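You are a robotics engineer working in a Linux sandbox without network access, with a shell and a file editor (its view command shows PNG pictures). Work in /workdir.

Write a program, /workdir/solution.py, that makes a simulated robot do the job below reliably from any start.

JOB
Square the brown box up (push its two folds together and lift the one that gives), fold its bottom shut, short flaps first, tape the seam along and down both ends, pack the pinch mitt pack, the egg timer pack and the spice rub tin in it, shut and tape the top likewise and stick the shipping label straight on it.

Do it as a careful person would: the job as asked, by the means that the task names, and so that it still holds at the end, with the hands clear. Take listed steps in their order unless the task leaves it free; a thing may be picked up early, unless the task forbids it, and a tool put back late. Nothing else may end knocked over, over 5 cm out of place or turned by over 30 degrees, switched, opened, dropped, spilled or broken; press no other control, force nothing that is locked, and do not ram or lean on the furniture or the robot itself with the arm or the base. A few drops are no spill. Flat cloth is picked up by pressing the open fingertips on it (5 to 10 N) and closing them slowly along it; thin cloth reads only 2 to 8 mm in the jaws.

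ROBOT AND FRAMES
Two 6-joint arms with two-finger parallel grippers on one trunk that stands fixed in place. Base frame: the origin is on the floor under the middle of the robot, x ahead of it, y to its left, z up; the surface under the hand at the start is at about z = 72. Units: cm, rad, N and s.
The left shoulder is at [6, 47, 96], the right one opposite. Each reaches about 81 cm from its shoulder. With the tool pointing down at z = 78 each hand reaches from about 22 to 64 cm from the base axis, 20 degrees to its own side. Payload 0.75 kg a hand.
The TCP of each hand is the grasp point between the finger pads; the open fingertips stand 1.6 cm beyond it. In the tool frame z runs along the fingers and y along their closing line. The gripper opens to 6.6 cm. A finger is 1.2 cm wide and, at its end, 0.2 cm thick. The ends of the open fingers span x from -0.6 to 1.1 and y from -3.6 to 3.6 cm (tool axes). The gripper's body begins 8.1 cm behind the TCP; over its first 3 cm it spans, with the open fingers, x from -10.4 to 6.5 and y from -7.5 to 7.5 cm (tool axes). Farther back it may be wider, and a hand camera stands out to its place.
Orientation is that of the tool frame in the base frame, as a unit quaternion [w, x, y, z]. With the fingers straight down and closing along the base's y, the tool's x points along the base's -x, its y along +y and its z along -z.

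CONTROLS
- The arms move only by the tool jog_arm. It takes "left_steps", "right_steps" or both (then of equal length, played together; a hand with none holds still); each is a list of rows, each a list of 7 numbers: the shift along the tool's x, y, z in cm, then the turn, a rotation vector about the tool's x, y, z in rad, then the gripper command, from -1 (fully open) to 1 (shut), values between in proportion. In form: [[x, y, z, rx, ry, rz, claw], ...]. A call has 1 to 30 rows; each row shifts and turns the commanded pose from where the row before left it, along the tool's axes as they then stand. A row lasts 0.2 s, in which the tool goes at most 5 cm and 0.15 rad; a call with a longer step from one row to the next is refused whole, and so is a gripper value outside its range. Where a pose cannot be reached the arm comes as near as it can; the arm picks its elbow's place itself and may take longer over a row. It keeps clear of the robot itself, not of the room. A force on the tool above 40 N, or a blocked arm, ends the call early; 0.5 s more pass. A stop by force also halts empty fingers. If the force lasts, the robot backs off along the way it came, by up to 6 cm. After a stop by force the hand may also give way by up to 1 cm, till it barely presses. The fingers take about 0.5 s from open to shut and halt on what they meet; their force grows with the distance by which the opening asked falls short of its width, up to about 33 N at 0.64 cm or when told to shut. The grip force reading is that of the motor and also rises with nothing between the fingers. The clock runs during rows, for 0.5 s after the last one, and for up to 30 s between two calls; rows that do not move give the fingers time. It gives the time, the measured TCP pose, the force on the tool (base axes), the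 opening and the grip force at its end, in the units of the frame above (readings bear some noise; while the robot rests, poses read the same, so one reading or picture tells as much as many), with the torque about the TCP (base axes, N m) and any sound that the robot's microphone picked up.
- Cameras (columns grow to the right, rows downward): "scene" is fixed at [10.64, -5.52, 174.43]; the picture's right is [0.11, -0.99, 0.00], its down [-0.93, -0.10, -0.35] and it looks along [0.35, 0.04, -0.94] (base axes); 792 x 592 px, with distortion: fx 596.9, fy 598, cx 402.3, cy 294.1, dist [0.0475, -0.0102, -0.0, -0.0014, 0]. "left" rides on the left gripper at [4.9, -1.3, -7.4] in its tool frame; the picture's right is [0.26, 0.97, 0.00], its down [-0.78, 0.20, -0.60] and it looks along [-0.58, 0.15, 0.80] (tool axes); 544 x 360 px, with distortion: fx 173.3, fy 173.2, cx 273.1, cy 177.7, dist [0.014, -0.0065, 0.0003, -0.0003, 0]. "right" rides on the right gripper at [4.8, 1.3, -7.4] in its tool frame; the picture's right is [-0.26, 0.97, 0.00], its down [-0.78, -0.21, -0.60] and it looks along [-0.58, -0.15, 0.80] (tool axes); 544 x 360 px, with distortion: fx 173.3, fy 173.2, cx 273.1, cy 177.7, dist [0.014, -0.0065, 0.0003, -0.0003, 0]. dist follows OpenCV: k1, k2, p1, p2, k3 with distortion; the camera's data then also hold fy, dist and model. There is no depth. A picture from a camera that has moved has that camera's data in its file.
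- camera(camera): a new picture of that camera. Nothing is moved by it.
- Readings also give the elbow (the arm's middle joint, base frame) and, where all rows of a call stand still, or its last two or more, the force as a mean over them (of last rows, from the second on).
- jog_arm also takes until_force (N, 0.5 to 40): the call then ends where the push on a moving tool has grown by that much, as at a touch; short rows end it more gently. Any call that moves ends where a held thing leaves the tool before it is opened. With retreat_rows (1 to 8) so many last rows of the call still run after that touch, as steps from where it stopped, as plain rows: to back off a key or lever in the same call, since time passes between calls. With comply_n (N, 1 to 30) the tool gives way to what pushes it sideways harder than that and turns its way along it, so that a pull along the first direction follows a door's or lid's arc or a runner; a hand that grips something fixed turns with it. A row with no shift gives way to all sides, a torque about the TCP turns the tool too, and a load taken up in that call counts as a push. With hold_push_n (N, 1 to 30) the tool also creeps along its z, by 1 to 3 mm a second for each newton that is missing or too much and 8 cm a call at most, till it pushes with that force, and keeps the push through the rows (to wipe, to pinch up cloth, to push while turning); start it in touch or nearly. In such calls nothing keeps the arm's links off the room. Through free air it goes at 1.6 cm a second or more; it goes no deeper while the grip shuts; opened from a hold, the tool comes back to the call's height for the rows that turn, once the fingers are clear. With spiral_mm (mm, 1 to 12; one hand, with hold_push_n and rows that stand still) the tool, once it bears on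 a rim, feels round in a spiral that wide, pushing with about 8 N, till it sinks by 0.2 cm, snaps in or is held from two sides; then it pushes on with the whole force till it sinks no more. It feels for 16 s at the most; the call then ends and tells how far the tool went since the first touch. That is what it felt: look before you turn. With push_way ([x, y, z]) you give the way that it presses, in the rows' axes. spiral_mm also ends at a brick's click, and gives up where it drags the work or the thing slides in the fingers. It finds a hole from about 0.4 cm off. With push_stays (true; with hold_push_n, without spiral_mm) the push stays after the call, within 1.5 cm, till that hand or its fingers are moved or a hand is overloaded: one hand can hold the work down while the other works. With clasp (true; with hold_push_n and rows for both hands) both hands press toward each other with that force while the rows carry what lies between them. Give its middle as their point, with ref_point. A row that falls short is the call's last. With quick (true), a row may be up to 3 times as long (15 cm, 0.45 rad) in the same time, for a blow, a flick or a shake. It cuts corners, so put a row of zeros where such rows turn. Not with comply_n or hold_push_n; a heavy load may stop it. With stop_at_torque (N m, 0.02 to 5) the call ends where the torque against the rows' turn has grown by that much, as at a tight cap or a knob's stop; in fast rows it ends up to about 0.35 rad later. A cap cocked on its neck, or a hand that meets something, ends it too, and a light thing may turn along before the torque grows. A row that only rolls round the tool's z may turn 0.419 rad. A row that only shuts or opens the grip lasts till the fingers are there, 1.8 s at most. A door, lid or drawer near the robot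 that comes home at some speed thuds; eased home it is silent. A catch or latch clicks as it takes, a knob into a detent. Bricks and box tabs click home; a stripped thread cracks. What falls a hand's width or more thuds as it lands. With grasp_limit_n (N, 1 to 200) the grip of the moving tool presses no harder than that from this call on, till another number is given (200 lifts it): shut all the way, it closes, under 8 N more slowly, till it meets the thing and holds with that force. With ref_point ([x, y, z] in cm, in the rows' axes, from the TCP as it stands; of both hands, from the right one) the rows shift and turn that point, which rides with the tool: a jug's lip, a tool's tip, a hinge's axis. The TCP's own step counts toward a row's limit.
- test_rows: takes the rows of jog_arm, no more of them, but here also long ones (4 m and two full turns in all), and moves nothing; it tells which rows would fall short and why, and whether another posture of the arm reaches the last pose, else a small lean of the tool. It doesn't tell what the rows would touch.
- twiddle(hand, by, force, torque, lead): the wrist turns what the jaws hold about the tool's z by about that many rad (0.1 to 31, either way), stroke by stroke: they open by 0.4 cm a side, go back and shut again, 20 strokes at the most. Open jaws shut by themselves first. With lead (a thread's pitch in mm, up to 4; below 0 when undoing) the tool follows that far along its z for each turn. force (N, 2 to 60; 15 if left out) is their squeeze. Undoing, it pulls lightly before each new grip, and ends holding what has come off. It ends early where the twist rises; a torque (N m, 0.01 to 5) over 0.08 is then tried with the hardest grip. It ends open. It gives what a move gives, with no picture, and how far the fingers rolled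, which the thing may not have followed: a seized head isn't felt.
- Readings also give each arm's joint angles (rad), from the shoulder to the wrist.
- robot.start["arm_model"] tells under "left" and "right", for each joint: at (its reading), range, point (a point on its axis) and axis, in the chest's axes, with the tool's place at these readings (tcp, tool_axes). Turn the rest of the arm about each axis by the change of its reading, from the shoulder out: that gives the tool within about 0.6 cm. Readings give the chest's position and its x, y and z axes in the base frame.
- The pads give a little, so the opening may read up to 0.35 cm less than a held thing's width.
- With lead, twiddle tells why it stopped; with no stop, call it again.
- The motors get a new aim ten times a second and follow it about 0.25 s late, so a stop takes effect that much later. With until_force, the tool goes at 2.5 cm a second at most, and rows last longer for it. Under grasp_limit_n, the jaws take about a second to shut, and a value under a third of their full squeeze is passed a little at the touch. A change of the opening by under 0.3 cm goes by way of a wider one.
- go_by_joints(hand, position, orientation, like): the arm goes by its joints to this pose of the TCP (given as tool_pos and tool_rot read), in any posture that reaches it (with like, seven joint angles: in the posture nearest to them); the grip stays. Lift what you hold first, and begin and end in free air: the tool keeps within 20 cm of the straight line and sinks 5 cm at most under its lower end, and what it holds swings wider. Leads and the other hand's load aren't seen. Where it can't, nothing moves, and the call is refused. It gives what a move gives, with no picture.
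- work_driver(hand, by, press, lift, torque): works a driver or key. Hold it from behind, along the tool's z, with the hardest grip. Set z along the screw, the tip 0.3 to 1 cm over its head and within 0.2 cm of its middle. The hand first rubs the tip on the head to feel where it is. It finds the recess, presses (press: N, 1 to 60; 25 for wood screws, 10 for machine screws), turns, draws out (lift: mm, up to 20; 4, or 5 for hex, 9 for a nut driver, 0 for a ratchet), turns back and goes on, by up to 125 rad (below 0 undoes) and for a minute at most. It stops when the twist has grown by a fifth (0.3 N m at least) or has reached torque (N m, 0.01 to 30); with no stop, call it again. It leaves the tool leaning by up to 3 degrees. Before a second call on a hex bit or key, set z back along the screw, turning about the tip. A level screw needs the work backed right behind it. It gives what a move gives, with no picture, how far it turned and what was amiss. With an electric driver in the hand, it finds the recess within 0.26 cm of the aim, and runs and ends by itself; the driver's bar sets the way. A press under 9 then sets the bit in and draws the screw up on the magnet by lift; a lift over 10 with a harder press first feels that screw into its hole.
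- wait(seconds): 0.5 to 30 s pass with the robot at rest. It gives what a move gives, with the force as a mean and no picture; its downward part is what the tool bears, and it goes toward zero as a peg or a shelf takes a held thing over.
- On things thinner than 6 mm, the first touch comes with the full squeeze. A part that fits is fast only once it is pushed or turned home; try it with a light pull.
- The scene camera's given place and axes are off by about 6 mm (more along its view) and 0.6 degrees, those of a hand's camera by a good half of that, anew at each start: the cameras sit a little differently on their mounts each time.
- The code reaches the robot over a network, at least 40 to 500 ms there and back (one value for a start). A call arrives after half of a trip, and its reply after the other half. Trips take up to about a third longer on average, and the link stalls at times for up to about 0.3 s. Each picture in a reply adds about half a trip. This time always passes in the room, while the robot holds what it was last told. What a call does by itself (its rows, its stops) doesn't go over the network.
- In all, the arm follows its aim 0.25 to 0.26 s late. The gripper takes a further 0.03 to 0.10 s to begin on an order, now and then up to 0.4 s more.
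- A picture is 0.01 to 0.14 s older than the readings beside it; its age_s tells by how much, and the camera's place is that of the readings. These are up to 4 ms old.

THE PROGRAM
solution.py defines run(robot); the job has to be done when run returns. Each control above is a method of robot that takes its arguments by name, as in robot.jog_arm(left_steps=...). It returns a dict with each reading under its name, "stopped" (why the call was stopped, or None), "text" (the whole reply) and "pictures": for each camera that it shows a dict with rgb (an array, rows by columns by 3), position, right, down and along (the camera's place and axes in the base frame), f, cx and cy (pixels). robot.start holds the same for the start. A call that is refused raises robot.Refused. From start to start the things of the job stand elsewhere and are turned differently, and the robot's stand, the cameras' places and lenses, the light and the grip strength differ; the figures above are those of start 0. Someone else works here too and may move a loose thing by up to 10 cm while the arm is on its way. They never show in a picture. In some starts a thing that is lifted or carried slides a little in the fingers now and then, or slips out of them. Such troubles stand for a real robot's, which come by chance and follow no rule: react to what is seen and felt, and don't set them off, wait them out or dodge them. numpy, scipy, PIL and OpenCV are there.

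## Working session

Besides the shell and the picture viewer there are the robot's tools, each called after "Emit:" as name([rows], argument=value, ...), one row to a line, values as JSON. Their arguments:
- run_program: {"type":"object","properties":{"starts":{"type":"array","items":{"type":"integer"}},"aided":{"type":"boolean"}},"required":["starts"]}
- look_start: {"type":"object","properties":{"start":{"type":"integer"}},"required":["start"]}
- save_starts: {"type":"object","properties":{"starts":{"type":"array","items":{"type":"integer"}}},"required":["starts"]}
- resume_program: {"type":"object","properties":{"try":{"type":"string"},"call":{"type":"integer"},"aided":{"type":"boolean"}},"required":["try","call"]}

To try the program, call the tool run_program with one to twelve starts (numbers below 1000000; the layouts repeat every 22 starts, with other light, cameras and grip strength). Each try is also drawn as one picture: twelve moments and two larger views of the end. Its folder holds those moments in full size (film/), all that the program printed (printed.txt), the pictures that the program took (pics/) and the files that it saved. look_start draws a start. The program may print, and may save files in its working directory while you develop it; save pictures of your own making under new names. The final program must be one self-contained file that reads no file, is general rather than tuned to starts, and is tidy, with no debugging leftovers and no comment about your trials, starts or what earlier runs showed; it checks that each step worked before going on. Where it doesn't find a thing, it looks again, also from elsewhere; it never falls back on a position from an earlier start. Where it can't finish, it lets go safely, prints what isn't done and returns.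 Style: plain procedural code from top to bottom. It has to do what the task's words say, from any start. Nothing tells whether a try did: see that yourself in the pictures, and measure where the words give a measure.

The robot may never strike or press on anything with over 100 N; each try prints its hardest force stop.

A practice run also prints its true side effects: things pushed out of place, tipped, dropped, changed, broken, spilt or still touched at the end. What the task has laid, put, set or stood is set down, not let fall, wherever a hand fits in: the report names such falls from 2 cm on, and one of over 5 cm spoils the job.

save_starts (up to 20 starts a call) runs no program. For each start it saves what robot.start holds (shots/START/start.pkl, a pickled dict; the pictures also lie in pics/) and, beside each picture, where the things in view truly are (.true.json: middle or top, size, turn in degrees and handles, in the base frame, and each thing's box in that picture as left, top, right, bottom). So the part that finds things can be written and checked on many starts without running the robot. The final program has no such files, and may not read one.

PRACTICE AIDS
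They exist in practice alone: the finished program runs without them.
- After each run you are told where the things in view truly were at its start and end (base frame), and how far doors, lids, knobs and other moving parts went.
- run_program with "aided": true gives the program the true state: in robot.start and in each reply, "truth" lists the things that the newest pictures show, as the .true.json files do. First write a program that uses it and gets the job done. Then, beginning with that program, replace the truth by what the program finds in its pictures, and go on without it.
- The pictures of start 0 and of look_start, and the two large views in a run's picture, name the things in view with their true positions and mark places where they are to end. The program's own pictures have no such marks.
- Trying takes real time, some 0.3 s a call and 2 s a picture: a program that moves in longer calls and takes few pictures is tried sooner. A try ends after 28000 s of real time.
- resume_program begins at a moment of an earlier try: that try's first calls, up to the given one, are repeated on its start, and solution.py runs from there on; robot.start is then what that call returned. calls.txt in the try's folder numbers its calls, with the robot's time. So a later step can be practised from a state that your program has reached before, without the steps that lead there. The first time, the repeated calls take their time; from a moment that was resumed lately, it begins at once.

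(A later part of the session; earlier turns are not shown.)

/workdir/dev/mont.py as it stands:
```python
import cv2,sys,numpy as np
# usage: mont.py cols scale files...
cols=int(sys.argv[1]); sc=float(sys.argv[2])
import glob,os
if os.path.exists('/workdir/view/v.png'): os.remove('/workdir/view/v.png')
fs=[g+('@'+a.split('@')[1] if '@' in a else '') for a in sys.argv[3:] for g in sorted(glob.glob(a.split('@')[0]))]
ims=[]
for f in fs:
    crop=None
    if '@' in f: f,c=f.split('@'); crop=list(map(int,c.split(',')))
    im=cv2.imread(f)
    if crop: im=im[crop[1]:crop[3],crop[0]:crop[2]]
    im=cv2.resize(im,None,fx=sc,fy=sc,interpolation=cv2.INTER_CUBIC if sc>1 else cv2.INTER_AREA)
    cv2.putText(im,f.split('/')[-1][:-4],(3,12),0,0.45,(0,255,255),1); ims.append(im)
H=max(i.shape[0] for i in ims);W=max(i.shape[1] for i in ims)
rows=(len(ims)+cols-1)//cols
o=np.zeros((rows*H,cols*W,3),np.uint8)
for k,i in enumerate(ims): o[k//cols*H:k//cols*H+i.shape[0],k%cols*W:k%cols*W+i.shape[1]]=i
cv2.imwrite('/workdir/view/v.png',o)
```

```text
truly, at the start (base frame, cm): brown box middle [44.0, -8.6, 72.2], turned -90.0 degrees; pinch mitt pack middle [47.0, 29.0, 74.4], turned 170.0 degrees; brown box inside top [39.6, -8.5, 80.3], turned -90.0 degrees; egg timer pack middle [46.0, 20.1, 74.2], turned 174.0 degrees; spice rub tin middle [45.0, 10.9, 74.4], turned 174.0 degrees; shipping label middle [62.2, 25.9, 79.5], turned -85.0 degrees; prize tray middle [46.0, 20.1, 72.4], turned 174.0 degrees; brown box left bottom flap middle [35.3, -4.5, 72.8], turned to 0.0 degrees (shut 90.0, open 0.0); brown box front bottom flap middle [34.9, -8.5, 72.2], turned to 0.0 degrees (shut 90.0, open 0.0); brown box left wall middle [44.1, -4.6, 72.8], turned to 2.0 degrees (shut 90.0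, open 0.0); label feeder middle [64.8, 26.1, 75.7], turned -85.0 degrees; brown box back bottom flap middle [34.8, -24.5, 73.1], turned to 0.0 degrees (shut 90.0, open 0.0); brown box left top flap middle [52.8, -4.6, 72.8], turned to 0.0 degrees (shut 90.0, open 0.0); brown box back wall middle [43.9, -24.6, 73.1], turned to 178.0 degrees (shut 90.0, open 0.0); brown box front top flap middle [53.2, -8.6, 72.2], turned to 0.0 degrees (shut 90.0, open 0.0); brown box back top flap middle [53.0, -24.6, 73.1], turned to 0.0 degrees (shut 90.0, open 0.0)
truly, at the end (base frame, cm): brown box middle [40.8, -22.3, 77.2], turned -178.0 degrees; shipping label middle [40.3, -17.3, 82.5], turned -87.0 degrees; brown box front top flap middle [40.6, -18.2, 82.3], turned to 90.3 degrees (shut 90.0, open 0.0); brown box right top flap middle [32.4, -14.4, 81.9], turned to 90.0 degrees (shut 90.0, open 0.0); brown box right wall middle [28.3, -14.6, 77.2], turned to 89.8 degrees (shut 90.0, open 0.0); red tape gun middle [42.4, -43.9, 74.9], turned 7.0 degrees; brown box back top flap middle [40.3, -10.0, 82.3], turned to 90.0 degrees (shut 90.0, open 0.0); brown box left top flap middle [48.6, -13.8, 81.9], turned to 90.0 degrees (shut 90.0, open 0.0); prize tray middle [46.0, 20.1, 72.4], turned 174.0 degrees; brown box back wall middle [40.2, -5.9, 77.2], turned to 90.2 degrees (shut 90.0, open 0.0); brown box left wall middle [52.7, -13.7, 77.2], turned to 89.8 degrees (shut 90.0, open 0.0)
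truly, parts that move: brown box left bottom flap turns from 90 (shut) to 0 (open) degrees: 0 at the start, 0 to 136.3 on the way, 89.7 at the end; brown box front bottom flap turns from 90 (shut) to 0 (open) degrees: 0 at the start, -0.5 to 90.3 on the way, 90 at the end; brown box left wall turns from 90 (shut) to 0 (open) degrees: 2 at the start, 2 to 135 on the way, 89.8 at the end; brown box back bottom flap turns from 90 (shut) to 0 (open) degrees: 0 at the start, -5.5 to 90.3 on the way, 90 at the end; brown box left top flap turns from 90 (shut) to 0 (open) degrees: 0 at the start, 0 to 135.9 on the way, 90 at the end; brown box back wall turns from 90 (shut) to 0 (open) degrees: 178 at the start, 45 to 178 on the way, 90.2 at the end; brown box front top flap turns from 90 (shut) to 0 (open) degrees: 0 at the start, -2.4 to 90.3 on the way, 90.3 at the end; brown box back top flap turns from 90 (shut) to 0 (open) degrees: 0 at the start, -0.1 to 90.3 on the way, 90 at the end
The box is packed, taped and labelled.

start 306: the program ran to its end; ended at 1509 s after 674 calls; force stops 0; side effects: none; picture: runs/096_start306/film.png
truly, at the start (base frame, cm): brown box middle [28.3, -30.8, 72.2], turned -68.0 degrees; pinch mitt pack middle [36.7, 0.6, 74.4], turned 11.0 degrees; brown box inside top [24.1, -32.5, 80.3], turned -68.0 degrees; egg timer pack middle [34.5, 9.3, 74.2], turned 14.0 degrees; spice rub tin middle [32.2, 18.2, 74.4], turned 14.0 degrees; shipping label middle [53.8, 2.1, 79.5], turned -79.0 degrees; brown box back top flap middle [42.7, -42.3, 73.1], turned to 0.0 degrees (shut 90.0, open 0.0); brown box back wall middle [34.2, -45.7, 73.1], turned to 178.0 degrees (shut 90.0, open 0.0); prize tray middle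 [34.5, 9.3, 72.4], turned 14.0 degrees; brown box back bottom flap middle [25.7, -49.1, 73.1], turned to 0.0 degrees (shut 90.0, open 0.0); brown box front top flap middle [36.8, -27.5, 72.2], turned to 0.0 degrees (shut 90.0, open 0.0); red tape gun middle [34.4, -64.6, 74.9], turned 7.0 degrees; brown box left top flap middle [34.9, -23.9, 72.8], turned to 0.0 degrees (shut 90.0, open 0.0); brown box left wall middle [26.8, -27.1, 72.8], turned to 2.0 degrees (shut 90.0, open 0.0); label feeder middle [56.3, 2.6, 75.7], turned -79.0 degrees; brown box front bottom flap middle [19.8, -34.2, 72.2], turned to 0.0 degrees (shut 90.0, open 0.0)
truly, at the end (base frame, cm): brown box middle [41.1, -25.6, 77.2], turned -178.0 degrees; shipping label middle [40.7, -13.7, 82.5], turned -87.0 degrees; brown box front top flap middle [40.9, -21.5, 82.3], turned to 90.1 degrees (shut 90.0, open 0.0); brown box right top flap middle [32.6, -17.8, 81.9], turned to 90.0 degrees (shut 90.0, open 0.0); brown box right wall middle [28.6, -17.9, 77.2], turned to 89.8 degrees (shut 90.0, open 0.0); brown box back top flap middle [40.5, -13.3, 82.3], turned to 90.3 degrees (shut 90.0, open 0.0); brown box left top flap middle [48.8, -17.1, 81.9], turned to 90.0 degrees (shut 90.0, open 0.0); brown box back wall middle [40.4, -9.2, 77.2], turned to 90.2 degrees (shut 90.0, open 0.0); brown box left wall middle [52.9, -16.9, 77.2], turned to 89.8 degrees (shut 90.0, open 0.0); prize tray middle [34.5, 9.3, 72.4], turned 14.0 degrees; red tape gun middle [34.2, -64.8, 74.9], turned 4.0 degrees
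truly, parts that move: brown box back top flap turns from 90 (shut) to 0 (open) degrees: 0 at the start, -1.7 to 90.3 on the way, 90.3 at the end; brown box back wall turns from 90 (shut) to 0 (open) degrees: 178 at the start, 45.2 to 178 on the way, 90.2 at the end; brown box back bottom flap turns from 90 (shut) to 0 (open) degrees: 0 at the start, -6 to 90.3 on the way, 90 at the end; brown box front top flap turns from 90 (shut) to 0 (open) degrees: 0 at the start, -1.6 to 90.3 on the way, 90.1 at the end; brown box left top flap turns from 90 (shut) to 0 (open) degrees: 0 at the start, 0 to 136.8 on the way, 90 at the end; brown box left wall turns from 90 (shut) to 0 (open) degrees: 2 at the start, 2 to 134.8 on the way, 89.8 at the end; brown box front bottom flap turns from 90 (shut) to 0 (open) degrees: 0 at the start, -0.1 to 90.3 on the way, 90 at the end; brown box left bottom flap turns from 90 (shut) to 0 (open) degrees: 0 at the start, 0 to 143.3 on the way, 89.7 at the end
The box is packed, taped and labelled.

start 307: the program ran to its end; ended at 1496 s after 668 calls; force stops 0; side effects: none; picture: runs/096_start307/film.png
truly, at the start (base frame, cm): pinch mitt pack middle [42.4, 22.3, 74.4], turned 152.0 degrees; brown box inside top [40.6, -19.0, 80.3], turned -115.0 degrees; egg timer pack middle [38.8, 14.1, 74.2], turned 156.0 degrees; spice rub tin middle [35.0, 5.7, 74.4], turned 156.0 degrees; shipping label middle [64.4, 10.2, 79.5], turned -74.0 degrees; prize tray middle [38.8, 14.1, 72.4], turned 156.0 degrees; brown box left bottom flap middle [38.4, -13.6, 72.8], turned to 0.0 degrees (shut 90.0, open 0.0); brown box front bottom flap middle [36.3, -17.0, 72.2], turned to 0.0 degrees (shut 90.0, open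 0.0); brown box left wall middle [46.3, -17.2, 72.8], turned to 2.0 degrees (shut 90.0, open 0.0); brown box back bottom flap middle [29.6, -31.5, 73.1], turned to 0.0 degrees (shut 90.0, open 0.0); brown box back wall middle [37.9, -35.4, 73.1], turned to 178.0 degrees (shut 90.0, open 0.0); brown box left top flap middle [54.2, -20.9, 72.8], turned to 0.0 degrees (shut 90.0, open 0.0); brown box front top flap middle [52.9, -24.7, 72.2], turned to 0.0 degrees (shut 90.0, open 0.0); label feeder middle [66.9, 10.9, 75.7], turned -74.0 degrees; brown box back top flap middle [46.2, -39.2, 73.1], turned to 0.0 degrees (shut 90.0, open 0.0)
truly, at the end (base frame, cm): brown box middle [41.1, -22.4, 77.2], turned -176.0 degrees; shipping label middle [40.2, -10.3, 82.5], turned -86.0 degrees; brown box front top flap middle [40.9, -18.4, 82.3], turned to 90.1 degrees (shut 90.0, open 0.0); brown box right top flap middle [32.5, -14.8, 81.9], turned to 90.0 degrees (shut 90.0, open 0.0); brown box right wall middle [28.4, -15.0, 77.2], turned to 89.8 degrees (shut 90.0, open 0.0); brown box back top flap middle [40.3, -10.1, 82.3], turned to 90.3 degrees (shut 90.0, open 0.0); brown box left top flap middle [48.7, -13.7, 81.9], turned to 90.0 degrees (shut 90.0, open 0.0); prize tray middle [39.2, 14.7, 72.4], turned 158.0 degrees; brown box back wall middle [40.1, -6.1, 77.2], turned to 90.2 degrees (shut 90.0, open 0.0); brown box left wall middle [52.8, -13.5, 77.2], turned to 89.8 degrees (shut 90.0, open 0.0)
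truly, parts that move: brown box left bottom flap turns from 90 (shut) to 0 (open) degrees: 0 at the start, 0 to 136.2 on the way, 89.7 at the end; brown box front bottom flap turns from 90 (shut) to 0 (open) degrees: 0 at the start, 0 to 90.3 on the way, 90 at the end; brown box left wall turns from 90 (shut) to 0 (open) degrees: 2 at the start, 2 to 135 on the way, 89.8 at the end; brown box back bottom flap turns from 90 (shut) to 0 (open) degrees: 0 at the start, -8.2 to 90.3 on the way, 90 at the end; brown box back wall turns from 90 (shut) to 0 (open) degrees: 178 at the start, 45 to 178 on the way, 90.2 at the end; brown box left top flap turns from 90 (shut) to 0 (open) degrees: 0 at the start, 0 to 136.4 on the way, 90 at the end; brown box front top flap turns from 90 (shut) to 0 (open) degrees: 0 at the start, -2.3 to 90.3 on the way, 90.1 at the end; brown box back top flap turns from 90 (shut) to 0 (open) degrees: 0 at the start, -0.3 to 90.3 on the way, 90.3 at the end
Trouble: a move was stopped: stopped in row 3 (right hand): the held thing left the tool; the commanded pose is now the measured one
The box is packed, taped and labelled.

start 308: the program ran to its end; ended at 1127 s after 460 calls; force stops 1, the hardest at 40 N; side effects: none; picture: runs/096_start308/film.png
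truly, at the start (base frame, cm): pinch mitt pack middle [43.0, 27.9, 74.4], turned 145.0 degrees; brown box inside top [37.9, -9.4, 80.3], turned -104.0 degrees; egg timer pack middle [38.3, 20.2, 74.2], turned 148.0 degrees; spice rub tin middle [33.5, 12.4, 74.4], turned 148.0 degrees; shipping label middle [68.7, 14.6, 79.5], turned -86.0 degrees; brown box left wall middle [43.2, -6.7, 72.8], turned to 2.0 degrees (shut 90.0, open 0.0); brown box front bottom flap middle [33.3, -8.3, 72.2], turned to -0.0 degrees (shut 90.0, open 0.0); brown box left bottom flap middle [34.7, -4.5, 72.8], turned to 0.0 degrees (shut 90.0, open 0.0); brown box back wall middle [38.2, -26.0, 73.1], turned to 178.0 degrees (shut 90.0, open 0.0); brown box left top flap middle [51.7, -8.9, 72.8], turned to 0.0 degrees (shut 90.0, open 0.0); brown box front top flap middle [51.0, -12.8, 72.2], turned to 0.0 degrees (shut 90.0, open 0.0); brown box back bottom flap middle [29.3, -23.7, 73.1], turned to 0.0 degrees (shut 90.0, open 0.0); brown box back top flap middle [47.0, -28.3, 73.1], turned to 0.0 degrees (shut 90.0, open 0.0); prize tray middle [38.3, 20.2, 72.4], turned 148.0 degrees; red tape gun middle [41.9, -45.5, 74.9], turned -17.0 degrees; box leaflet middle [78.8, -19.0, 85.3], turned -79.0 degrees
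truly, at the end (base frame, cm): brown box middle [37.9, -31.1, 77.2], turned -179.0 degrees; pinch mitt pack middle [43.3, 31.9, 74.4], turned 151.0 degrees; brown box inside top [37.8, -22.9, 72.8], turned -179.0 degrees; egg timer pack middle [39.5, 23.8, 74.2], turned 154.0 degrees; spice rub tin middle [37.9, -26.9, 74.4], turned 37.0 degrees; shipping label middle [68.7, 14.6, 79.5], turned -86.0 degrees; brown box front top flap middle [37.9, -31.1, 86.4], turned to -0.3 degrees (shut 90.0, open 0.0); brown box right top flap middle [25.6, -23.1, 86.0], turned to 0.4 degrees (shut 90.0, open 0.0); brown box back top flap middle [37.6, -14.7, 86.4], turned to -0.4 degrees (shut 90.0, open 0.0); brown box left top flap middle [49.9, -22.7, 86.0], turned to -0.0 degrees (shut 90.0, open 0.0); brown box right wall middle [25.6, -23.1, 77.2], turned to 89.6 degrees (shut 90.0, open 0.0); brown box right bottom flap middle [29.6, -23.0, 72.6], turned to 89.8 degrees (shut 90.0, open 0.0); brown box front bottom flap middle [37.9, -27.0, 72.2], turned to 90.1 degrees (shut 90.0, open 0.0); brown box back wall middle [37.6, -14.7, 77.2], turned to 90.4 degrees (shut 90.0, open 0.0); prize tray middle [39.4, 23.9, 72.4], turned 155.0 degrees; brown box left wall middle [49.9, -22.7, 77.2], turned to 89.6 degrees (shut 90.0, open 0.0)
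truly, parts that move: brown box left wall turns from 90 (shut) to 0 (open) degrees: 2 at the start, 2 to 135 on the way, 89.6 at the end; brown box front bottom flap turns from 90 (shut) to 0 (open) degrees: -0 at the start, -0.7 to 90.3 on the way, 90.1 at the end; brown box left bottom flap turns from 90 (shut) to 0 (open) degrees: 0 at the start, 0 to 135.7 on the way, 89.8 at the end; brown box back wall turns from 90 (shut) to 0 (open) degrees: 178 at the start, 45 to 178 on the way, 90.4 at the end; brown box left top flap turns from 90 (shut) to 0 (open) degrees: 0 at the start, 0 to 0 on the way, -0 at the end; brown box front top flap turns from 90 (shut) to 0 (open) degrees: 0 at the start, -0.3 to 2.7 on the way, -0.3 at the end; brown box back bottom flap turns from 90 (shut) to 0 (open) degrees: 0 at the start, -8.2 to 90.3 on the way, 90 at the end; brown box back top flap turns from 90 (shut) to 0 (open) degrees: 0 at the start, -0.4 to 1.3 on the way, -0.4 at the end
Trouble: a move was stopped: stopped in row 1 (right hand): the held thing left the tool; the commanded pose is now the measured one
Trouble: the right hand cannot get at the spice rub tin
Trouble: the left hand cannot get at the egg timer pack
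Trouble: the right hand cannot get at the egg timer pack
Trouble: the right hand cannot get at the egg timer pack
Trouble: the right hand cannot get at the egg timer pack
Not done: pack the egg timer pack; pack the pinch mitt pack; fold the short top flaps; fold the long top flaps; tape the top; peel the label off; stick the label on

start 313: the program ran to its end; ended at 1669 s after 662 calls; force stops 0; side effects: none; picture: runs/096_start313/film.png
truly, at the start (base frame, cm): brown box middle [39.8, -8.2, 72.2], turned -87.0 degrees; pinch mitt pack middle [47.1, 19.1, 74.4], turned 32.0 degrees; brown box inside top [35.3, -8.4, 80.3], turned -87.0 degrees; egg timer pack middle [41.8, 26.4, 74.2], turned 36.0 degrees; spice rub tin middle [36.4, 33.8, 74.4], turned 36.0 degrees; shipping label middle [63.7, 25.6, 79.5], turned -73.0 degrees; brown box left wall middle [39.5, -4.1, 72.8], turned to 2.0 degrees (shut 90.0, open 0.0); brown box left top flap middle [48.3, -3.7, 72.8], turned to 0.0 degrees (shut 90.0, open 0.0); brown box front top flap middle [48.9, -7.6, 72.2], turned to 0.0 degrees (shut 90.0, open 0.0); brown box left bottom flap middle [30.8, -4.6, 72.8], turned to 0.0 degrees (shut 90.0, open 0.0); brown box front bottom flap middle [30.6, -8.7, 72.2], turned to 0.0 degrees (shut 90.0, open 0.0); brown box back wall middle [40.7, -24.1, 73.1], turned to 178.0 degrees (shut 90.0, open 0.0); brown box back top flap middle [49.8, -23.6, 73.1], turned to 0.0 degrees (shut 90.0, open 0.0); brown box back bottom flap middle [31.5, -24.6, 73.1], turned to 0.0 degrees (shut 90.0, open 0.0); prize tray middle [41.8, 26.4, 72.4], turned 36.0 degrees; red tape gun middle [40.8, -44.4, 74.9], turned 3.0 degrees
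truly, at the end (base frame, cm): brown box middle [41.3, -23.0, 77.2], turned -178.0 degrees; shipping label middle [41.0, -18.2, 82.5], turned -89.0 degrees; brown box front top flap middle [41.2, -19.0, 82.3], turned to 90.3 degrees (shut 90.0, open 0.0); brown box right top flap middle [32.9, -15.1, 81.9], turned to 90.0 degrees (shut 90.0, open 0.0); brown box right wall middle [28.8, -15.2, 77.2], turned to 89.8 degrees (shut 90.0, open 0.0); red tape gun middle [40.1, -44.5, 74.9], turned 3.0 degrees; brown box back top flap middle [40.9, -10.7, 82.3], turned to 90.1 degrees (shut 90.0, open 0.0); prize tray middle [41.8, 26.4, 72.4], turned 36.0 degrees; brown box left top flap middle [49.1, -14.6, 81.9], turned to 90.0 degrees (shut 90.0, open 0.0); brown box back wall middle [40.8, -6.7, 77.2], turned to 90.2 degrees (shut 90.0, open 0.0); brown box left wall middle [53.2, -14.5, 77.2], turned to 89.8 degrees (shut 90.0, open 0.0)
truly, parts that move: brown box left wall turns from 90 (shut) to 0 (open) degrees: 2 at the start, 2 to 135 on the way, 89.8 at the end; brown box left top flap turns from 90 (shut) to 0 (open) degrees: 0 at the start, 0 to 136.6 on the way, 90 at the end; brown box front top flap turns from 90 (shut) to 0 (open) degrees: 0 at the start, -0.8 to 90.3 on the way, 90.3 at the end; brown box left bottom flap turns from 90 (shut) to 0 (open) degrees: 0 at the start, 0 to 136.1 on the way, 89.7 at the end; brown box front bottom flap turns from 90 (shut) to 0 (open) degrees: 0 at the start, 0 to 90.3 on the way, 90 at the end; brown box back wall turns from 90 (shut) to 0 (open) degrees: 178 at the start, 45 to 178 on the way, 90.2 at the end; brown box back top flap turns from 90 (shut) to 0 (open) degrees: 0 at the start, -1.8 to 90.3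 on the way, 90.1 at the end; brown box back bottom flap turns from 90 (shut) to 0 (open) degrees: 0 at the start, -9.4 to 90.3 on the way, 90 at the end
The box is packed, taped and labelled.

start 315: the program ran to its end; ended at 1538 s after 682 calls; force stops 0; side effects: none; picture: runs/096_start315/film.png
truly, at the start (base frame, cm): brown box middle [42.1, -8.7, 72.2], turned -81.0 degrees; pinch mitt pack middle [48.2, 15.9, 74.4], turned 35.0 degrees; brown box inside top [37.7, -9.4, 80.3], turned -81.0 degrees; egg timer pack middle [42.6, 23.0, 74.2], turned 38.0 degrees; spice rub tin middle [37.0, 30.2, 74.4], turned 38.0 degrees; shipping label middle [66.0, 17.3, 79.5], turned -78.0 degrees; prize tray middle [42.6, 23.0, 72.4], turned 38.0 degrees; brown box left bottom flap middle [32.8, -6.1, 72.8], turned to 0.0 degrees (shut 90.0, open 0.0); brown box front bottom flap middle [33.1, -10.2, 72.2], turned to 0.0 degrees (shut 90.0, open 0.0); label feeder middle [68.5, 17.9, 75.7], turned -78.0 degrees; brown box left wall middle [41.4, -4.7, 72.8], turned to 2.0 degrees (shut 90.0, open 0.0); brown box back bottom flap middle [35.6, -25.9, 73.1], turned to 0.0 degrees (shut 90.0, open 0.0); brown box back wall middle [44.7, -24.5, 73.1], turned to 178.0 degrees (shut 90.0, open 0.0); brown box left top flap middle [50.1, -3.3, 72.8], turned to 0.0 degrees (shut 90.0, open 0.0); brown box front top flap middle [51.1, -7.2, 72.2], turned to 0.0 degrees (shut 90.0, open 0.0); brown box back top flap middle [53.7, -23.0, 73.1], turned to 0.0 degrees (shut 90.0, open 0.0)
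truly, at the end (base frame, cm): brown box middle [40.6, -22.7, 77.2], turned -178.0 degrees; shipping label middle [40.2, -10.4, 82.5], turned -87.0 degrees; brown box front top flap middle [40.5, -18.6, 82.3], turned to 90.1 degrees (shut 90.0, open 0.0); brown box right top flap middle [32.2, -14.8, 81.9], turned to 90.0 degrees (shut 90.0, open 0.0); brown box right wall middle [28.2, -14.9, 77.2], turned to 89.9 degrees (shut 90.0, open 0.0); brown box back top flap middle [40.2, -10.4, 82.3], turned to 90.3 degrees (shut 90.0, open 0.0); red tape gun middle [43.1, -43.9, 74.9], turned 11.0 degrees; brown box left top flap middle [48.5, -14.2, 81.9], turned to 90.0 degrees (shut 90.0, open 0.0); prize tray middle [42.6, 23.0, 72.4], turned 38.0 degrees; brown box back wall middle [40.1, -6.3, 77.2], turned to 90.1 degrees (shut 90.0, open 0.0); brown box left wall middle [52.5, -14.1, 77.2], turned to 89.9 degrees (shut 90.0, open 0.0)
truly, parts that move: brown box left bottom flap turns from 90 (shut) to 0 (open) degrees: 0 at the start, 0 to 136.5 on the way, 89.7 at the end; brown box front bottom flap turns from 90 (shut) to 0 (open) degrees: 0 at the start, 0 to 90.3 on the way, 90 at the end; brown box left wall turns from 90 (shut) to 0 (open) degrees: 2 at the start, 2 to 135 on the way, 89.9 at the end; brown box back bottom flap turns from 90 (shut) to 0 (open) degrees: 0 at the start, -8.8 to 90.3 on the way, 90 at the end; brown box back wall turns from 90 (shut) to 0 (open) degrees: 178 at the start, 45 to 178 on the way, 90.1 at the end; brown box left top flap turns from 90 (shut) to 0 (open) degrees: 0 at the start, 0 to 136.6 on the way, 90 at the end; brown box front top flap turns from 90 (shut) to 0 (open) degrees: 0 at the start, -1.5 to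 90.3 on the way, 90.1 at the end; brown box back top flap turns from 90 (shut) to 0 (open) degrees: 0 at the start, -0.6 to 90.3 on the way, 90.3 at the end
Trouble: a move was stopped: stopped in row 7 (right hand): the held thing left the tool; the commanded pose is now the measured one
The box is packed, taped and labelled.

start 317: the program ran to its end; ended at 1565 s after 694 calls; force stops 0; side effects: none; picture: runs/096_start317/film.png
truly, at the start (base frame, cm): brown box middle [39.0, -17.0, 72.2], turned -82.0 degrees; pinch mitt pack middle [43.5, 6.0, 74.4], turned -8.0 degrees; brown box inside top [34.6, -17.6, 80.3], turned -82.0 degrees; egg timer pack middle [44.1, 15.0, 74.2], turned -4.0 degrees; spice rub tin middle [44.8, 24.2, 74.4], turned -4.0 degrees; shipping label middle [63.0, 12.7, 79.5], turned -72.0 degrees; brown box left bottom flap middle [29.8, -14.3, 72.8], turned to 0.0 degrees (shut 90.0, open 0.0); brown box left wall middle [38.5, -13.0, 72.8], turned to 2.0 degrees (shut 90.0, open 0.0); brown box front bottom flap middle [30.0, -18.3, 72.2], turned to 0.0 degrees (shut 90.0, open 0.0); prize tray middle [44.1, 15.0, 72.4], turned -4.0 degrees; brown box left top flap middle [47.1, -11.7, 72.8], turned to 0.0 degrees (shut 90.0, open 0.0); brown box front top flap middle [48.1, -15.7, 72.2], turned to 0.0 degrees (shut 90.0, open 0.0); brown box back bottom flap middle [32.3, -34.1, 73.1], turned to 0.0 degrees (shut 90.0, open 0.0); brown box back wall middle [41.3, -32.8, 73.1], turned to 178.0 degrees (shut 90.0, open 0.0); brown box right bottom flap middle [33.3, -38.0, 72.5], turned to -0.0 degrees (shut 90.0, open 0.0); brown box back top flap middle [50.4, -31.5, 73.1], turned to 0.0 degrees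 (shut 90.0, open 0.0)
truly, at the end (base frame, cm): brown box middle [41.0, -22.0, 77.2], turned -177.0 degrees; shipping label middle [40.5, -10.3, 82.5], turned -87.0 degrees; brown box front top flap middle [40.8, -17.9, 82.3], turned to 90.1 degrees (shut 90.0, open 0.0); brown box right top flap middle [32.5, -14.2, 81.9], turned to 90.0 degrees (shut 90.0, open 0.0); brown box right wall middle [28.4, -14.4, 77.2], turned to 89.9 degrees (shut 90.0, open 0.0); brown box back top flap middle [40.4, -9.7, 82.3], turned to 90.3 degrees (shut 90.0, open 0.0); red tape gun middle [44.2, -51.9, 74.9], turned 4.0 degrees; brown box front bottom flap middle [40.8, -17.9, 72.2], turned to 90.0 degrees (shut 90.0, open 0.0); prize tray middle [44.1, 15.0, 72.4], turned -4.0 degrees; brown box back wall middle [40.2, -5.7, 77.2], turned to 90.1 degrees (shut 90.0, open 0.0); brown box left wall middle [52.8, -13.3, 77.2], turned to 89.9 degrees (shut 90.0, open 0.0)
truly, parts that move: brown box left bottom flap turns from 90 (shut) to 0 (open) degrees: 0 at the start, 0 to 136.1 on the way, 89.7 at the end; brown box left wall turns from 90 (shut) to 0 (open) degrees: 2 at the start, 2 to 135 on the way, 89.9 at the end; brown box front bottom flap turns from 90 (shut) to 0 (open) degrees: 0 at the start, 0 to 90.3 on the way, 90 at the end; brown box left top flap turns from 90 (shut) to 0 (open) degrees: 0 at the start, 0 to 136.7 on the way, 90 at the end; brown box front top flap turns from 90 (shut) to 0 (open) degrees: 0 at the start, -2.1 to 90.3 on the way, 90.1 at the end; brown box back bottom flap turns from 90 (shut) to 0 (open) degrees: 0 at the start, -8.3 to 90.3 on the way, 90 at the end; brown box back wall turns from 90 (shut) to 0 (open) degrees: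 178 at the start, 45 to 178 on the way, 90.1 at the end; brown box right bottom flap turns from 90 (shut) to 0 (open) degrees: -0 at the start, -0 to 136.2 on the way, 89.7 at the end
Trouble: the pinch mitt pack does not show between the fingers
The box is packed, taped and labelled.

start 318: the program ran to its end; ended at 1463 s after 661 calls; force stops 0; side effects: none; picture: runs/096_start318/film.png
truly, at the start (base frame, cm): brown box middle [31.2, -16.4, 72.2], turned -64.0 degrees; pinch mitt pack middle [45.2, 24.9, 74.4], turned 136.0 degrees; brown box inside top [27.2, -18.3, 80.3], turned -64.0 degrees; egg timer pack middle [39.4, 18.0, 74.2], turned 140.0 degrees; spice rub tin middle [33.4, 11.0, 74.4], turned 140.0 degrees; shipping label middle [61.3, 15.7, 79.5], turned -102.0 degrees; brown box front top flap middle [39.5, -12.4, 72.2], turned to 0.0 degrees (shut 90.0, open 0.0); brown box left top flap middle [37.4, -9.0, 72.8], turned to 0.0 degrees (shut 90.0, open 0.0); brown box left wall middle [29.5, -12.7, 72.8], turned to 2.0 degrees (shut 90.0, open 0.0); brown box back top flap middle [46.4, -26.8, 73.1], turned to 0.0 degrees (shut 90.0, open 0.0); brown box back wall middle [38.1, -30.8, 73.1], turned to 178.0 degrees (shut 90.0, open 0.0); prize tray middle [39.4, 18.0, 72.4], turned 140.0 degrees; brown box front bottom flap middle [23.0, -20.3, 72.2], turned to 0.0 degrees (shut 90.0, open 0.0); brown box left bottom flap middle [21.6, -16.5, 72.8], turned to 0.0 degrees (shut 90.0, open 0.0); brown box right top flap middle [47.8, -30.6, 72.5], turned to -0.0 degrees (shut 90.0, open 0.0); brown box right wall middle [39.9, -34.4, 72.5], turned to 2.0 degrees (shut 90.0, open 0.0)
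truly, at the end (base frame, cm): brown box middle [41.1, -22.4, 77.2], turned -178.0 degrees; shipping label middle [40.9, -10.3, 82.6], turned -88.0 degrees; brown box front top flap middle [41.0, -18.4, 82.3], turned to 90.2 degrees (shut 90.0, open 0.0); brown box right top flap middle [32.7, -14.6, 81.9], turned to 90.0 degrees (shut 90.0, open 0.0); brown box right wall middle [28.6, -14.7, 77.2], turned to 89.9 degrees (shut 90.0, open 0.0); brown box back top flap middle [40.6, -10.1, 82.3], turned to 90.3 degrees (shut 90.0, open 0.0); brown box left top flap middle [48.9, -13.9, 81.9], turned to 90.0 degrees (shut 90.0, open 0.0); red tape gun middle [40.3, -54.5, 74.9], turned 19.0 degrees; prize tray middle [39.4, 18.0, 72.4], turned 140.0 degrees; brown box back wall middle [40.5, -6.1, 77.2], turned to 90.1 degrees (shut 90.0, open 0.0)
truly, parts that move: brown box front top flap turns from 90 (shut) to 0 (open) degrees: 0 at the start, -1.6 to 90.3 on the way, 90.2 at the end; brown box left top flap turns from 90 (shut) to 0 (open) degrees: 0 at the start, 0 to 136.5 on the way, 90 at the end; brown box left wall turns from 90 (shut) to 0 (open) degrees: 2 at the start, 2 to 135 on the way, 89.9 at the end; brown box back top flap turns from 90 (shut) to 0 (open) degrees: 0 at the start, -1.6 to 90.3 on the way, 90.3 at the end; brown box back wall turns from 90 (shut) to 0 (open) degrees: 178 at the start, 45 to 178 on the way, 90.1 at the end; brown box front bottom flap turns from 90 (shut) to 0 (open) degrees: 0 at the start, -0.4 to 90.3 on the way, 90 at the end; brown box left bottom flap turns from 90 (shut) to 0 (open) degrees: 0 at the start, 0 to 135.9 on the way, 89.7 at the end; brown box right top flap turns from 90 (shut) to 0 (open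) degrees: -0 at the start, -0.1 to 135.5 on the way, 90 at the end
The box is packed, taped and labelled.

start 321: the program ran to its end; ended at 2004 s after 780 calls; force stops 0; side effects: none; picture: runs/096_start321/film.png
truly, at the start (base frame, cm): pinch mitt pack middle [33.4, 18.0, 74.4], turned -101.0 degrees; brown box inside top [39.9, -10.1, 80.3], turned -112.0 degrees; egg timer pack middle [42.3, 16.8, 74.2], turned -98.0 degrees; spice rub tin middle [51.5, 15.5, 74.4], turned -98.0 degrees; shipping label middle [65.9, 12.0, 79.5], turned -74.0 degrees; brown box left bottom flap middle [37.4, -4.8, 72.8], turned to 0.1 degrees (shut 90.0, open 0.0); brown box front bottom flap middle [35.6, -8.3, 72.2], turned to -0.0 degrees (shut 90.0, open 0.0); brown box left wall middle [45.5, -8.1, 72.8], turned to 2.0 degrees (shut 90.0, open 0.0); brown box back bottom flap middle [29.5, -23.1, 73.1], turned to 0.1 degrees (shut 90.0, open 0.0); brown box back wall middle [37.9, -26.6, 73.1], turned to 178.0 degrees (shut 90.0, open 0.0); brown box left top flap middle [53.6, -11.4, 72.8], turned to 0.1 degrees (shut 90.0, open 0.0); brown box front top flap middle [52.5, -15.3, 72.2], turned to -0.0 degrees (shut 90.0, open 0.0); brown box back top flap middle [46.4, -30.1, 73.1], turned to 0.1 degrees (shut 90.0, open 0.0); prize tray middle [42.3, 16.8, 72.4], turned -98.0 degrees; box leaflet middle [74.1, -19.5, 85.3], turned -81.0 degrees
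truly, at the end (base frame, cm): brown box middle [41.7, -22.1, 77.2], turned -178.0 degrees; shipping label middle [41.1, -10.2, 82.5], turned -88.0 degrees; brown box front top flap middle [41.5, -18.1, 82.3], turned to 90.1 degrees (shut 90.0, open 0.0); brown box right top flap middle [33.2, -14.3, 81.9], turned to 90.0 degrees (shut 90.0, open 0.0); brown box right wall middle [29.2, -14.4, 77.2], turned to 89.9 degrees (shut 90.0, open 0.0); brown box back top flap middle [41.2, -9.8, 82.3], turned to 90.3 degrees (shut 90.0, open 0.0); brown box left top flap middle [49.4, -13.6, 81.9], turned to 90.0 degrees (shut 90.0, open 0.0); prize tray middle [42.3, 16.8, 72.4], turned -98.0 degrees; brown box back wall middle [41.0, -5.8, 77.2], turned to 90.1 degrees (shut 90.0, open 0.0); red tape gun middle [44.4, -57.9, 74.9], turned 8.0 degrees; brown box left wall middle [53.5, -13.5, 77.2], turned to 89.9 degrees (shut 90.0, open 0.0)
truly, parts that move: brown box left bottom flap turns from 90 (shut) to 0 (open) degrees: 0.1 at the start, 0.1 to 136.1 on the way, 89.8 at the end; brown box front bottom flap turns from 90 (shut) to 0 (open) degrees: -0 at the start, -0.1 to 90.3 on the way, 90 at the end; brown box left wall turns from 90 (shut) to 0 (open) degrees: 2 at the start, 2 to 135 on the way, 89.9 at the end; brown box back bottom flap turns from 90 (shut) to 0 (open) degrees: 0.1 at the start, -7.9 to 90.3 on the way, 90 at the end; brown box back wall turns from 90 (shut) to 0 (open) degrees: 178 at the start, 45 to 178 on the way, 90.1 at the end; brown box left top flap turns from 90 (shut) to 0 (open) degrees: 0.1 at the start, 0 to 136.5 on the way, 90 at the end; brown box front top flap turns from 90 (shut) to 0 (open) degrees: -0 at the start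, -0.6 to 90.3 on the way, 90.1 at the end; brown box back top flap turns from 90 (shut) to 0 (open) degrees: 0.1 at the start, -1.5 to 90.3 on the way, 90.3 at the end
Trouble: the tape has not stuck all the way
The box is packed, taped and labelled.
```

View /workdir/runs/096_start308/film.png

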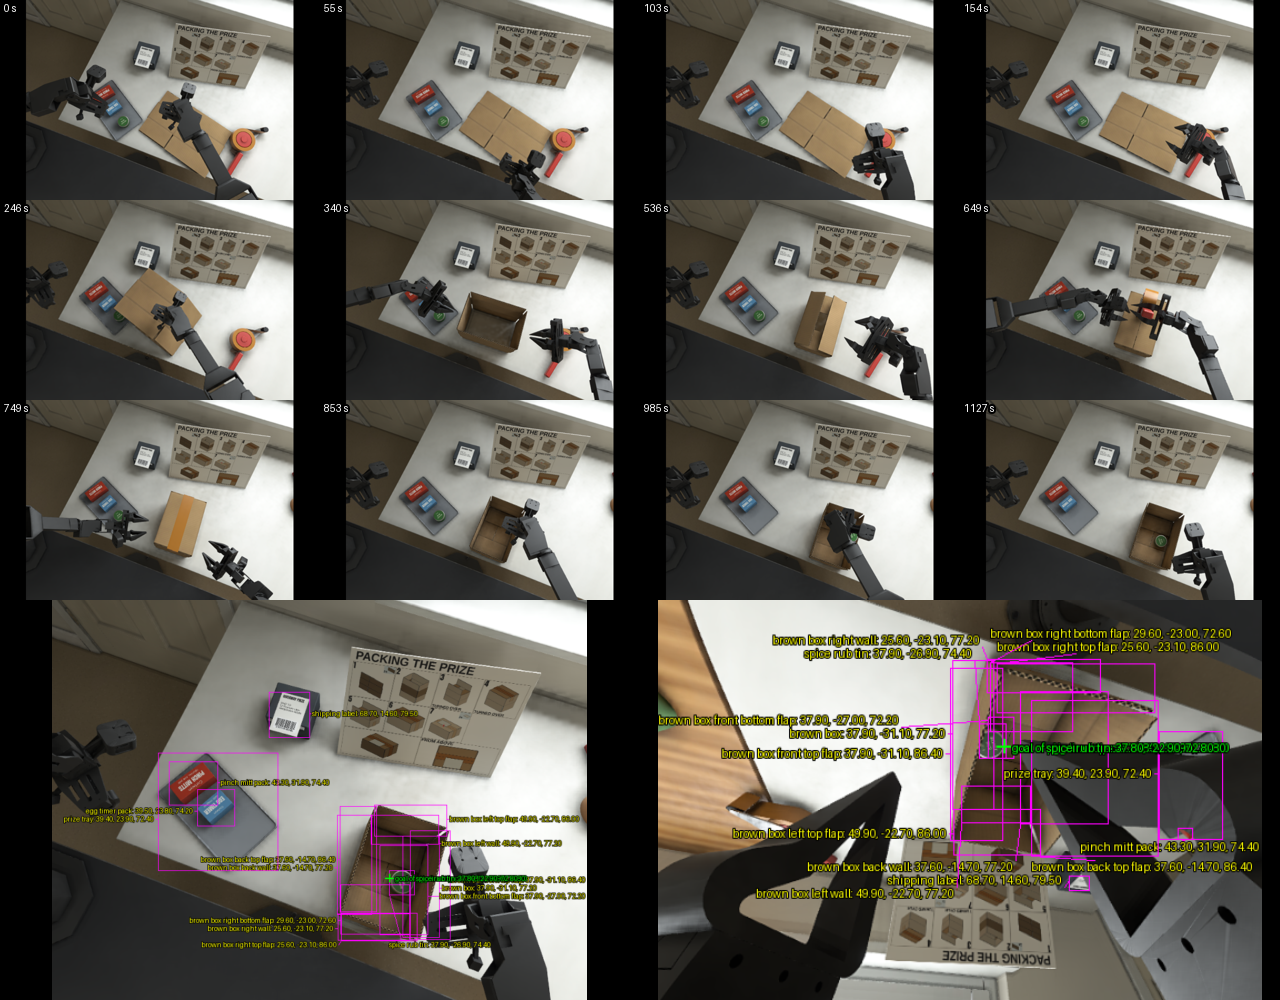

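```bash
cd /workdir; cp solution.py dev/final_096.py; grep -n -i "stop\|left the tool" runs/096_start308/calls.txt | cut -c1-250 | head; sed -n 1,3p runs/096_start308/calls.txt | cut -c1-300; sed -n '330,460p' runs/096_start308/calls.txt | cut -c1-70 | paste - - | column -t -s $'\t' | head -70
```

```text
1 2.0 s jog_arm
2 4.5 s jog_arm
3 4.8 s camerabash: column: command not found
```

```bash
cd /workdir; awk '{printf "%s:%s:%s ", $1,$2,substr($4,1,3)}' runs/096_start308/calls.txt | fold -w 200 | sed -n 1,9p; python3 - <<'EOF'
import os
fs=sorted(f for f in os.listdir('runs/096_start308/pics') if f.endswith('png'))
print(len(fs), ' '.join(f[:-4] for f in fs[:70]))
print(sorted(os.listdir('runs/096_start308/film')))
EOF
```

```text
1:2.0:jog 2:4.5:jog 3:4.8:cam 4:8.4:jog 5:8.7:cam 6:11.9:jog 7:12.2:cam 8:16.2:jog 9:16.6:cam 10:21.1:jog 11:23.1:go_ 12:23.4:cam 13:25.1:jog 14:28.2:go_ 15:28.6:cam 16:33.8:jog 17:34.1:cam 18:38.0:jo
g 19:39.8:jog 20:40.1:cam 21:43.8:jog 22:44.1:cam 23:48.7:jog 24:49.0:cam 25:54.9:jog 26:55.2:cam 27:59.8:jog 28:60.1:cam 29:64.5:jog 30:64.9:cam 31:69.7:jog 32:72.6:jog 33:72.9:cam 34:73.4:cam 35:77.
2:jog 36:77.6:cam 37:80.3:jog 38:81.9:jog 39:82.2:cam 40:84.4:jog 41:84.8:cam 42:85.2:cam 43:88.3:jog 44:88.6:cam 45:91.6:jog 46:96.9:jog 47:97.2:cam 48:102.7:jog 49:107.7:jog 50:108.0:cam 51:108.5:ca
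m 52:115.8:jog 53:119.2:jog 54:122.0:jog 55:122.3:cam 56:122.8:cam 57:123.3:cam 58:125.4:jog 59:126.7:jog 60:127.9:jog 61:129.9:jog 62:131.4:jog 63:134.2:jog 64:136.7:jog 65:141.9:jog 66:142.5:cam 67:
147.9:jog 68:152.8:jog 69:153.2:cam 70:153.7:cam 71:159.9:jog 72:163.4:jog 73:165.2:go_ 74:167.3:jog 75:167.6:cam 76:168.1:cam 77:168.6:cam 78:170.8:jog 79:172.1:jog 80:173.3:jog 81:175.6:jog 82:177.0
:jog 83:179.1:jog 84:180.3:jog 85:181.6:jog 86:183.4:jog 87:187.6:jog 88:190.7:jog 89:196.6:jog 90:200.7:jog 91:203.3:jog 92:205.6:jog 93:207.6:jog 94:209.7:jog 95:211.2:jog 96:213.2:jog 97:216.1:jog 
98:217.9:go_ 99:222.7:jog 100:224.5:jog 101:226.1:jog 102:227.8:jog 103:229.4:jog 104:231.3:jog 105:233.2:jog 106:234.9:jog 107:245.7:wai 108:250.7:jog 109:255.9:jog 110:256.2:cam 111:261.4:jog 112:26
5.3:jog 113:265.6:cam 114:266.1:cam 115:274.6:jog 116:275.8:jog 117:280.7:jog 118:281.0:cam 119:281.5:cam 120:282.0:cam 121:283.7:jog 122:285.7:jog 123:287.6:jog 124:290.6:jog 125:292.4:jog 126:296.9:
jog 127:302.7:jog 128:305.4:jog 129:307.3:jog 130:312.3:jog 131:312.6:cam 132:317.9:jog 133:324.2:jog 134:324.5:cam 135:324.9:cam 136:330.9:jog 137:335.2:jog 138:339.0:jog 139:339.3:cam 140:339.8:cam 
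120 000_left 000_right 000_scene 003_scene 005_left 008_left 010_left 014_left 018_left 021_left 025_right 027_right 030_right 033_right 035_right 038_right 042_right 043_scene 045_right 049_left 051_left 052_scene 054_left 059_left 063_right 064_scene 069_left 071_right 072_scene 083_left 087_right 088_scene 094_left 095_right 096_scene 135_left 139_right 140_scene 145_left 146_right 147_scene 159_left 163_right 164_scene 168_left 169_right 170_scene 184_left 187_right 188_scene 190_left 191_right 192_scene 201_left 204_right 205_scene 209_left 210_right 211_scene 232_left 235_right 236_scene 238_right 241_right 243_right 264_left 266_left 271_left 272_right 273_scene
['00_0s.png', '01_55s.png', '02_103s.png', '03_154s.png', '04_246s.png', '05_340s.png', '06_536s.png', '07_649s.png', '08_749s.png', '09_853s.png', '10_985s.png', '11_1127s.png']
```

```bash
cd /workdir; P=runs/096_start308/pics; python3 dev/mont.py 3 0.62 $P/072_scene.png $P/083_left.png $P/087_right.png $P/096_scene.png $P/094_left.png $P/095_right.png runs/096_start308/film/04_246s.png $P/140_scene.png $P/135_left.png; sed -n 88,108p runs/096_start308/calls.txt; ls runs/096_start308 | head -20
```

```text
88 190.7 s jog_arm
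89 196.6 s jog_arm
90 200.7 s jog_arm
91 203.3 s jog_arm
92 205.6 s jog_arm
93 207.6 s jog_arm
94 209.7 s jog_arm
95 211.2 s jog_arm
96 213.2 s jog_arm
97 216.1 s jog_arm
98 217.9 s go_by_joints
99 222.7 s jog_arm
100 224.5 s jog_arm
101 226.1 s jog_arm
102 227.8 s jog_arm
103 229.4 s jog_arm
104 231.3 s jog_arm
105 233.2 s jog_arm
106 234.9 s jog_arm
107 245.7 s wait
108 250.7 s jog_arm
calls.txt
film
film.png
pics
printed.txt
solution.py
```

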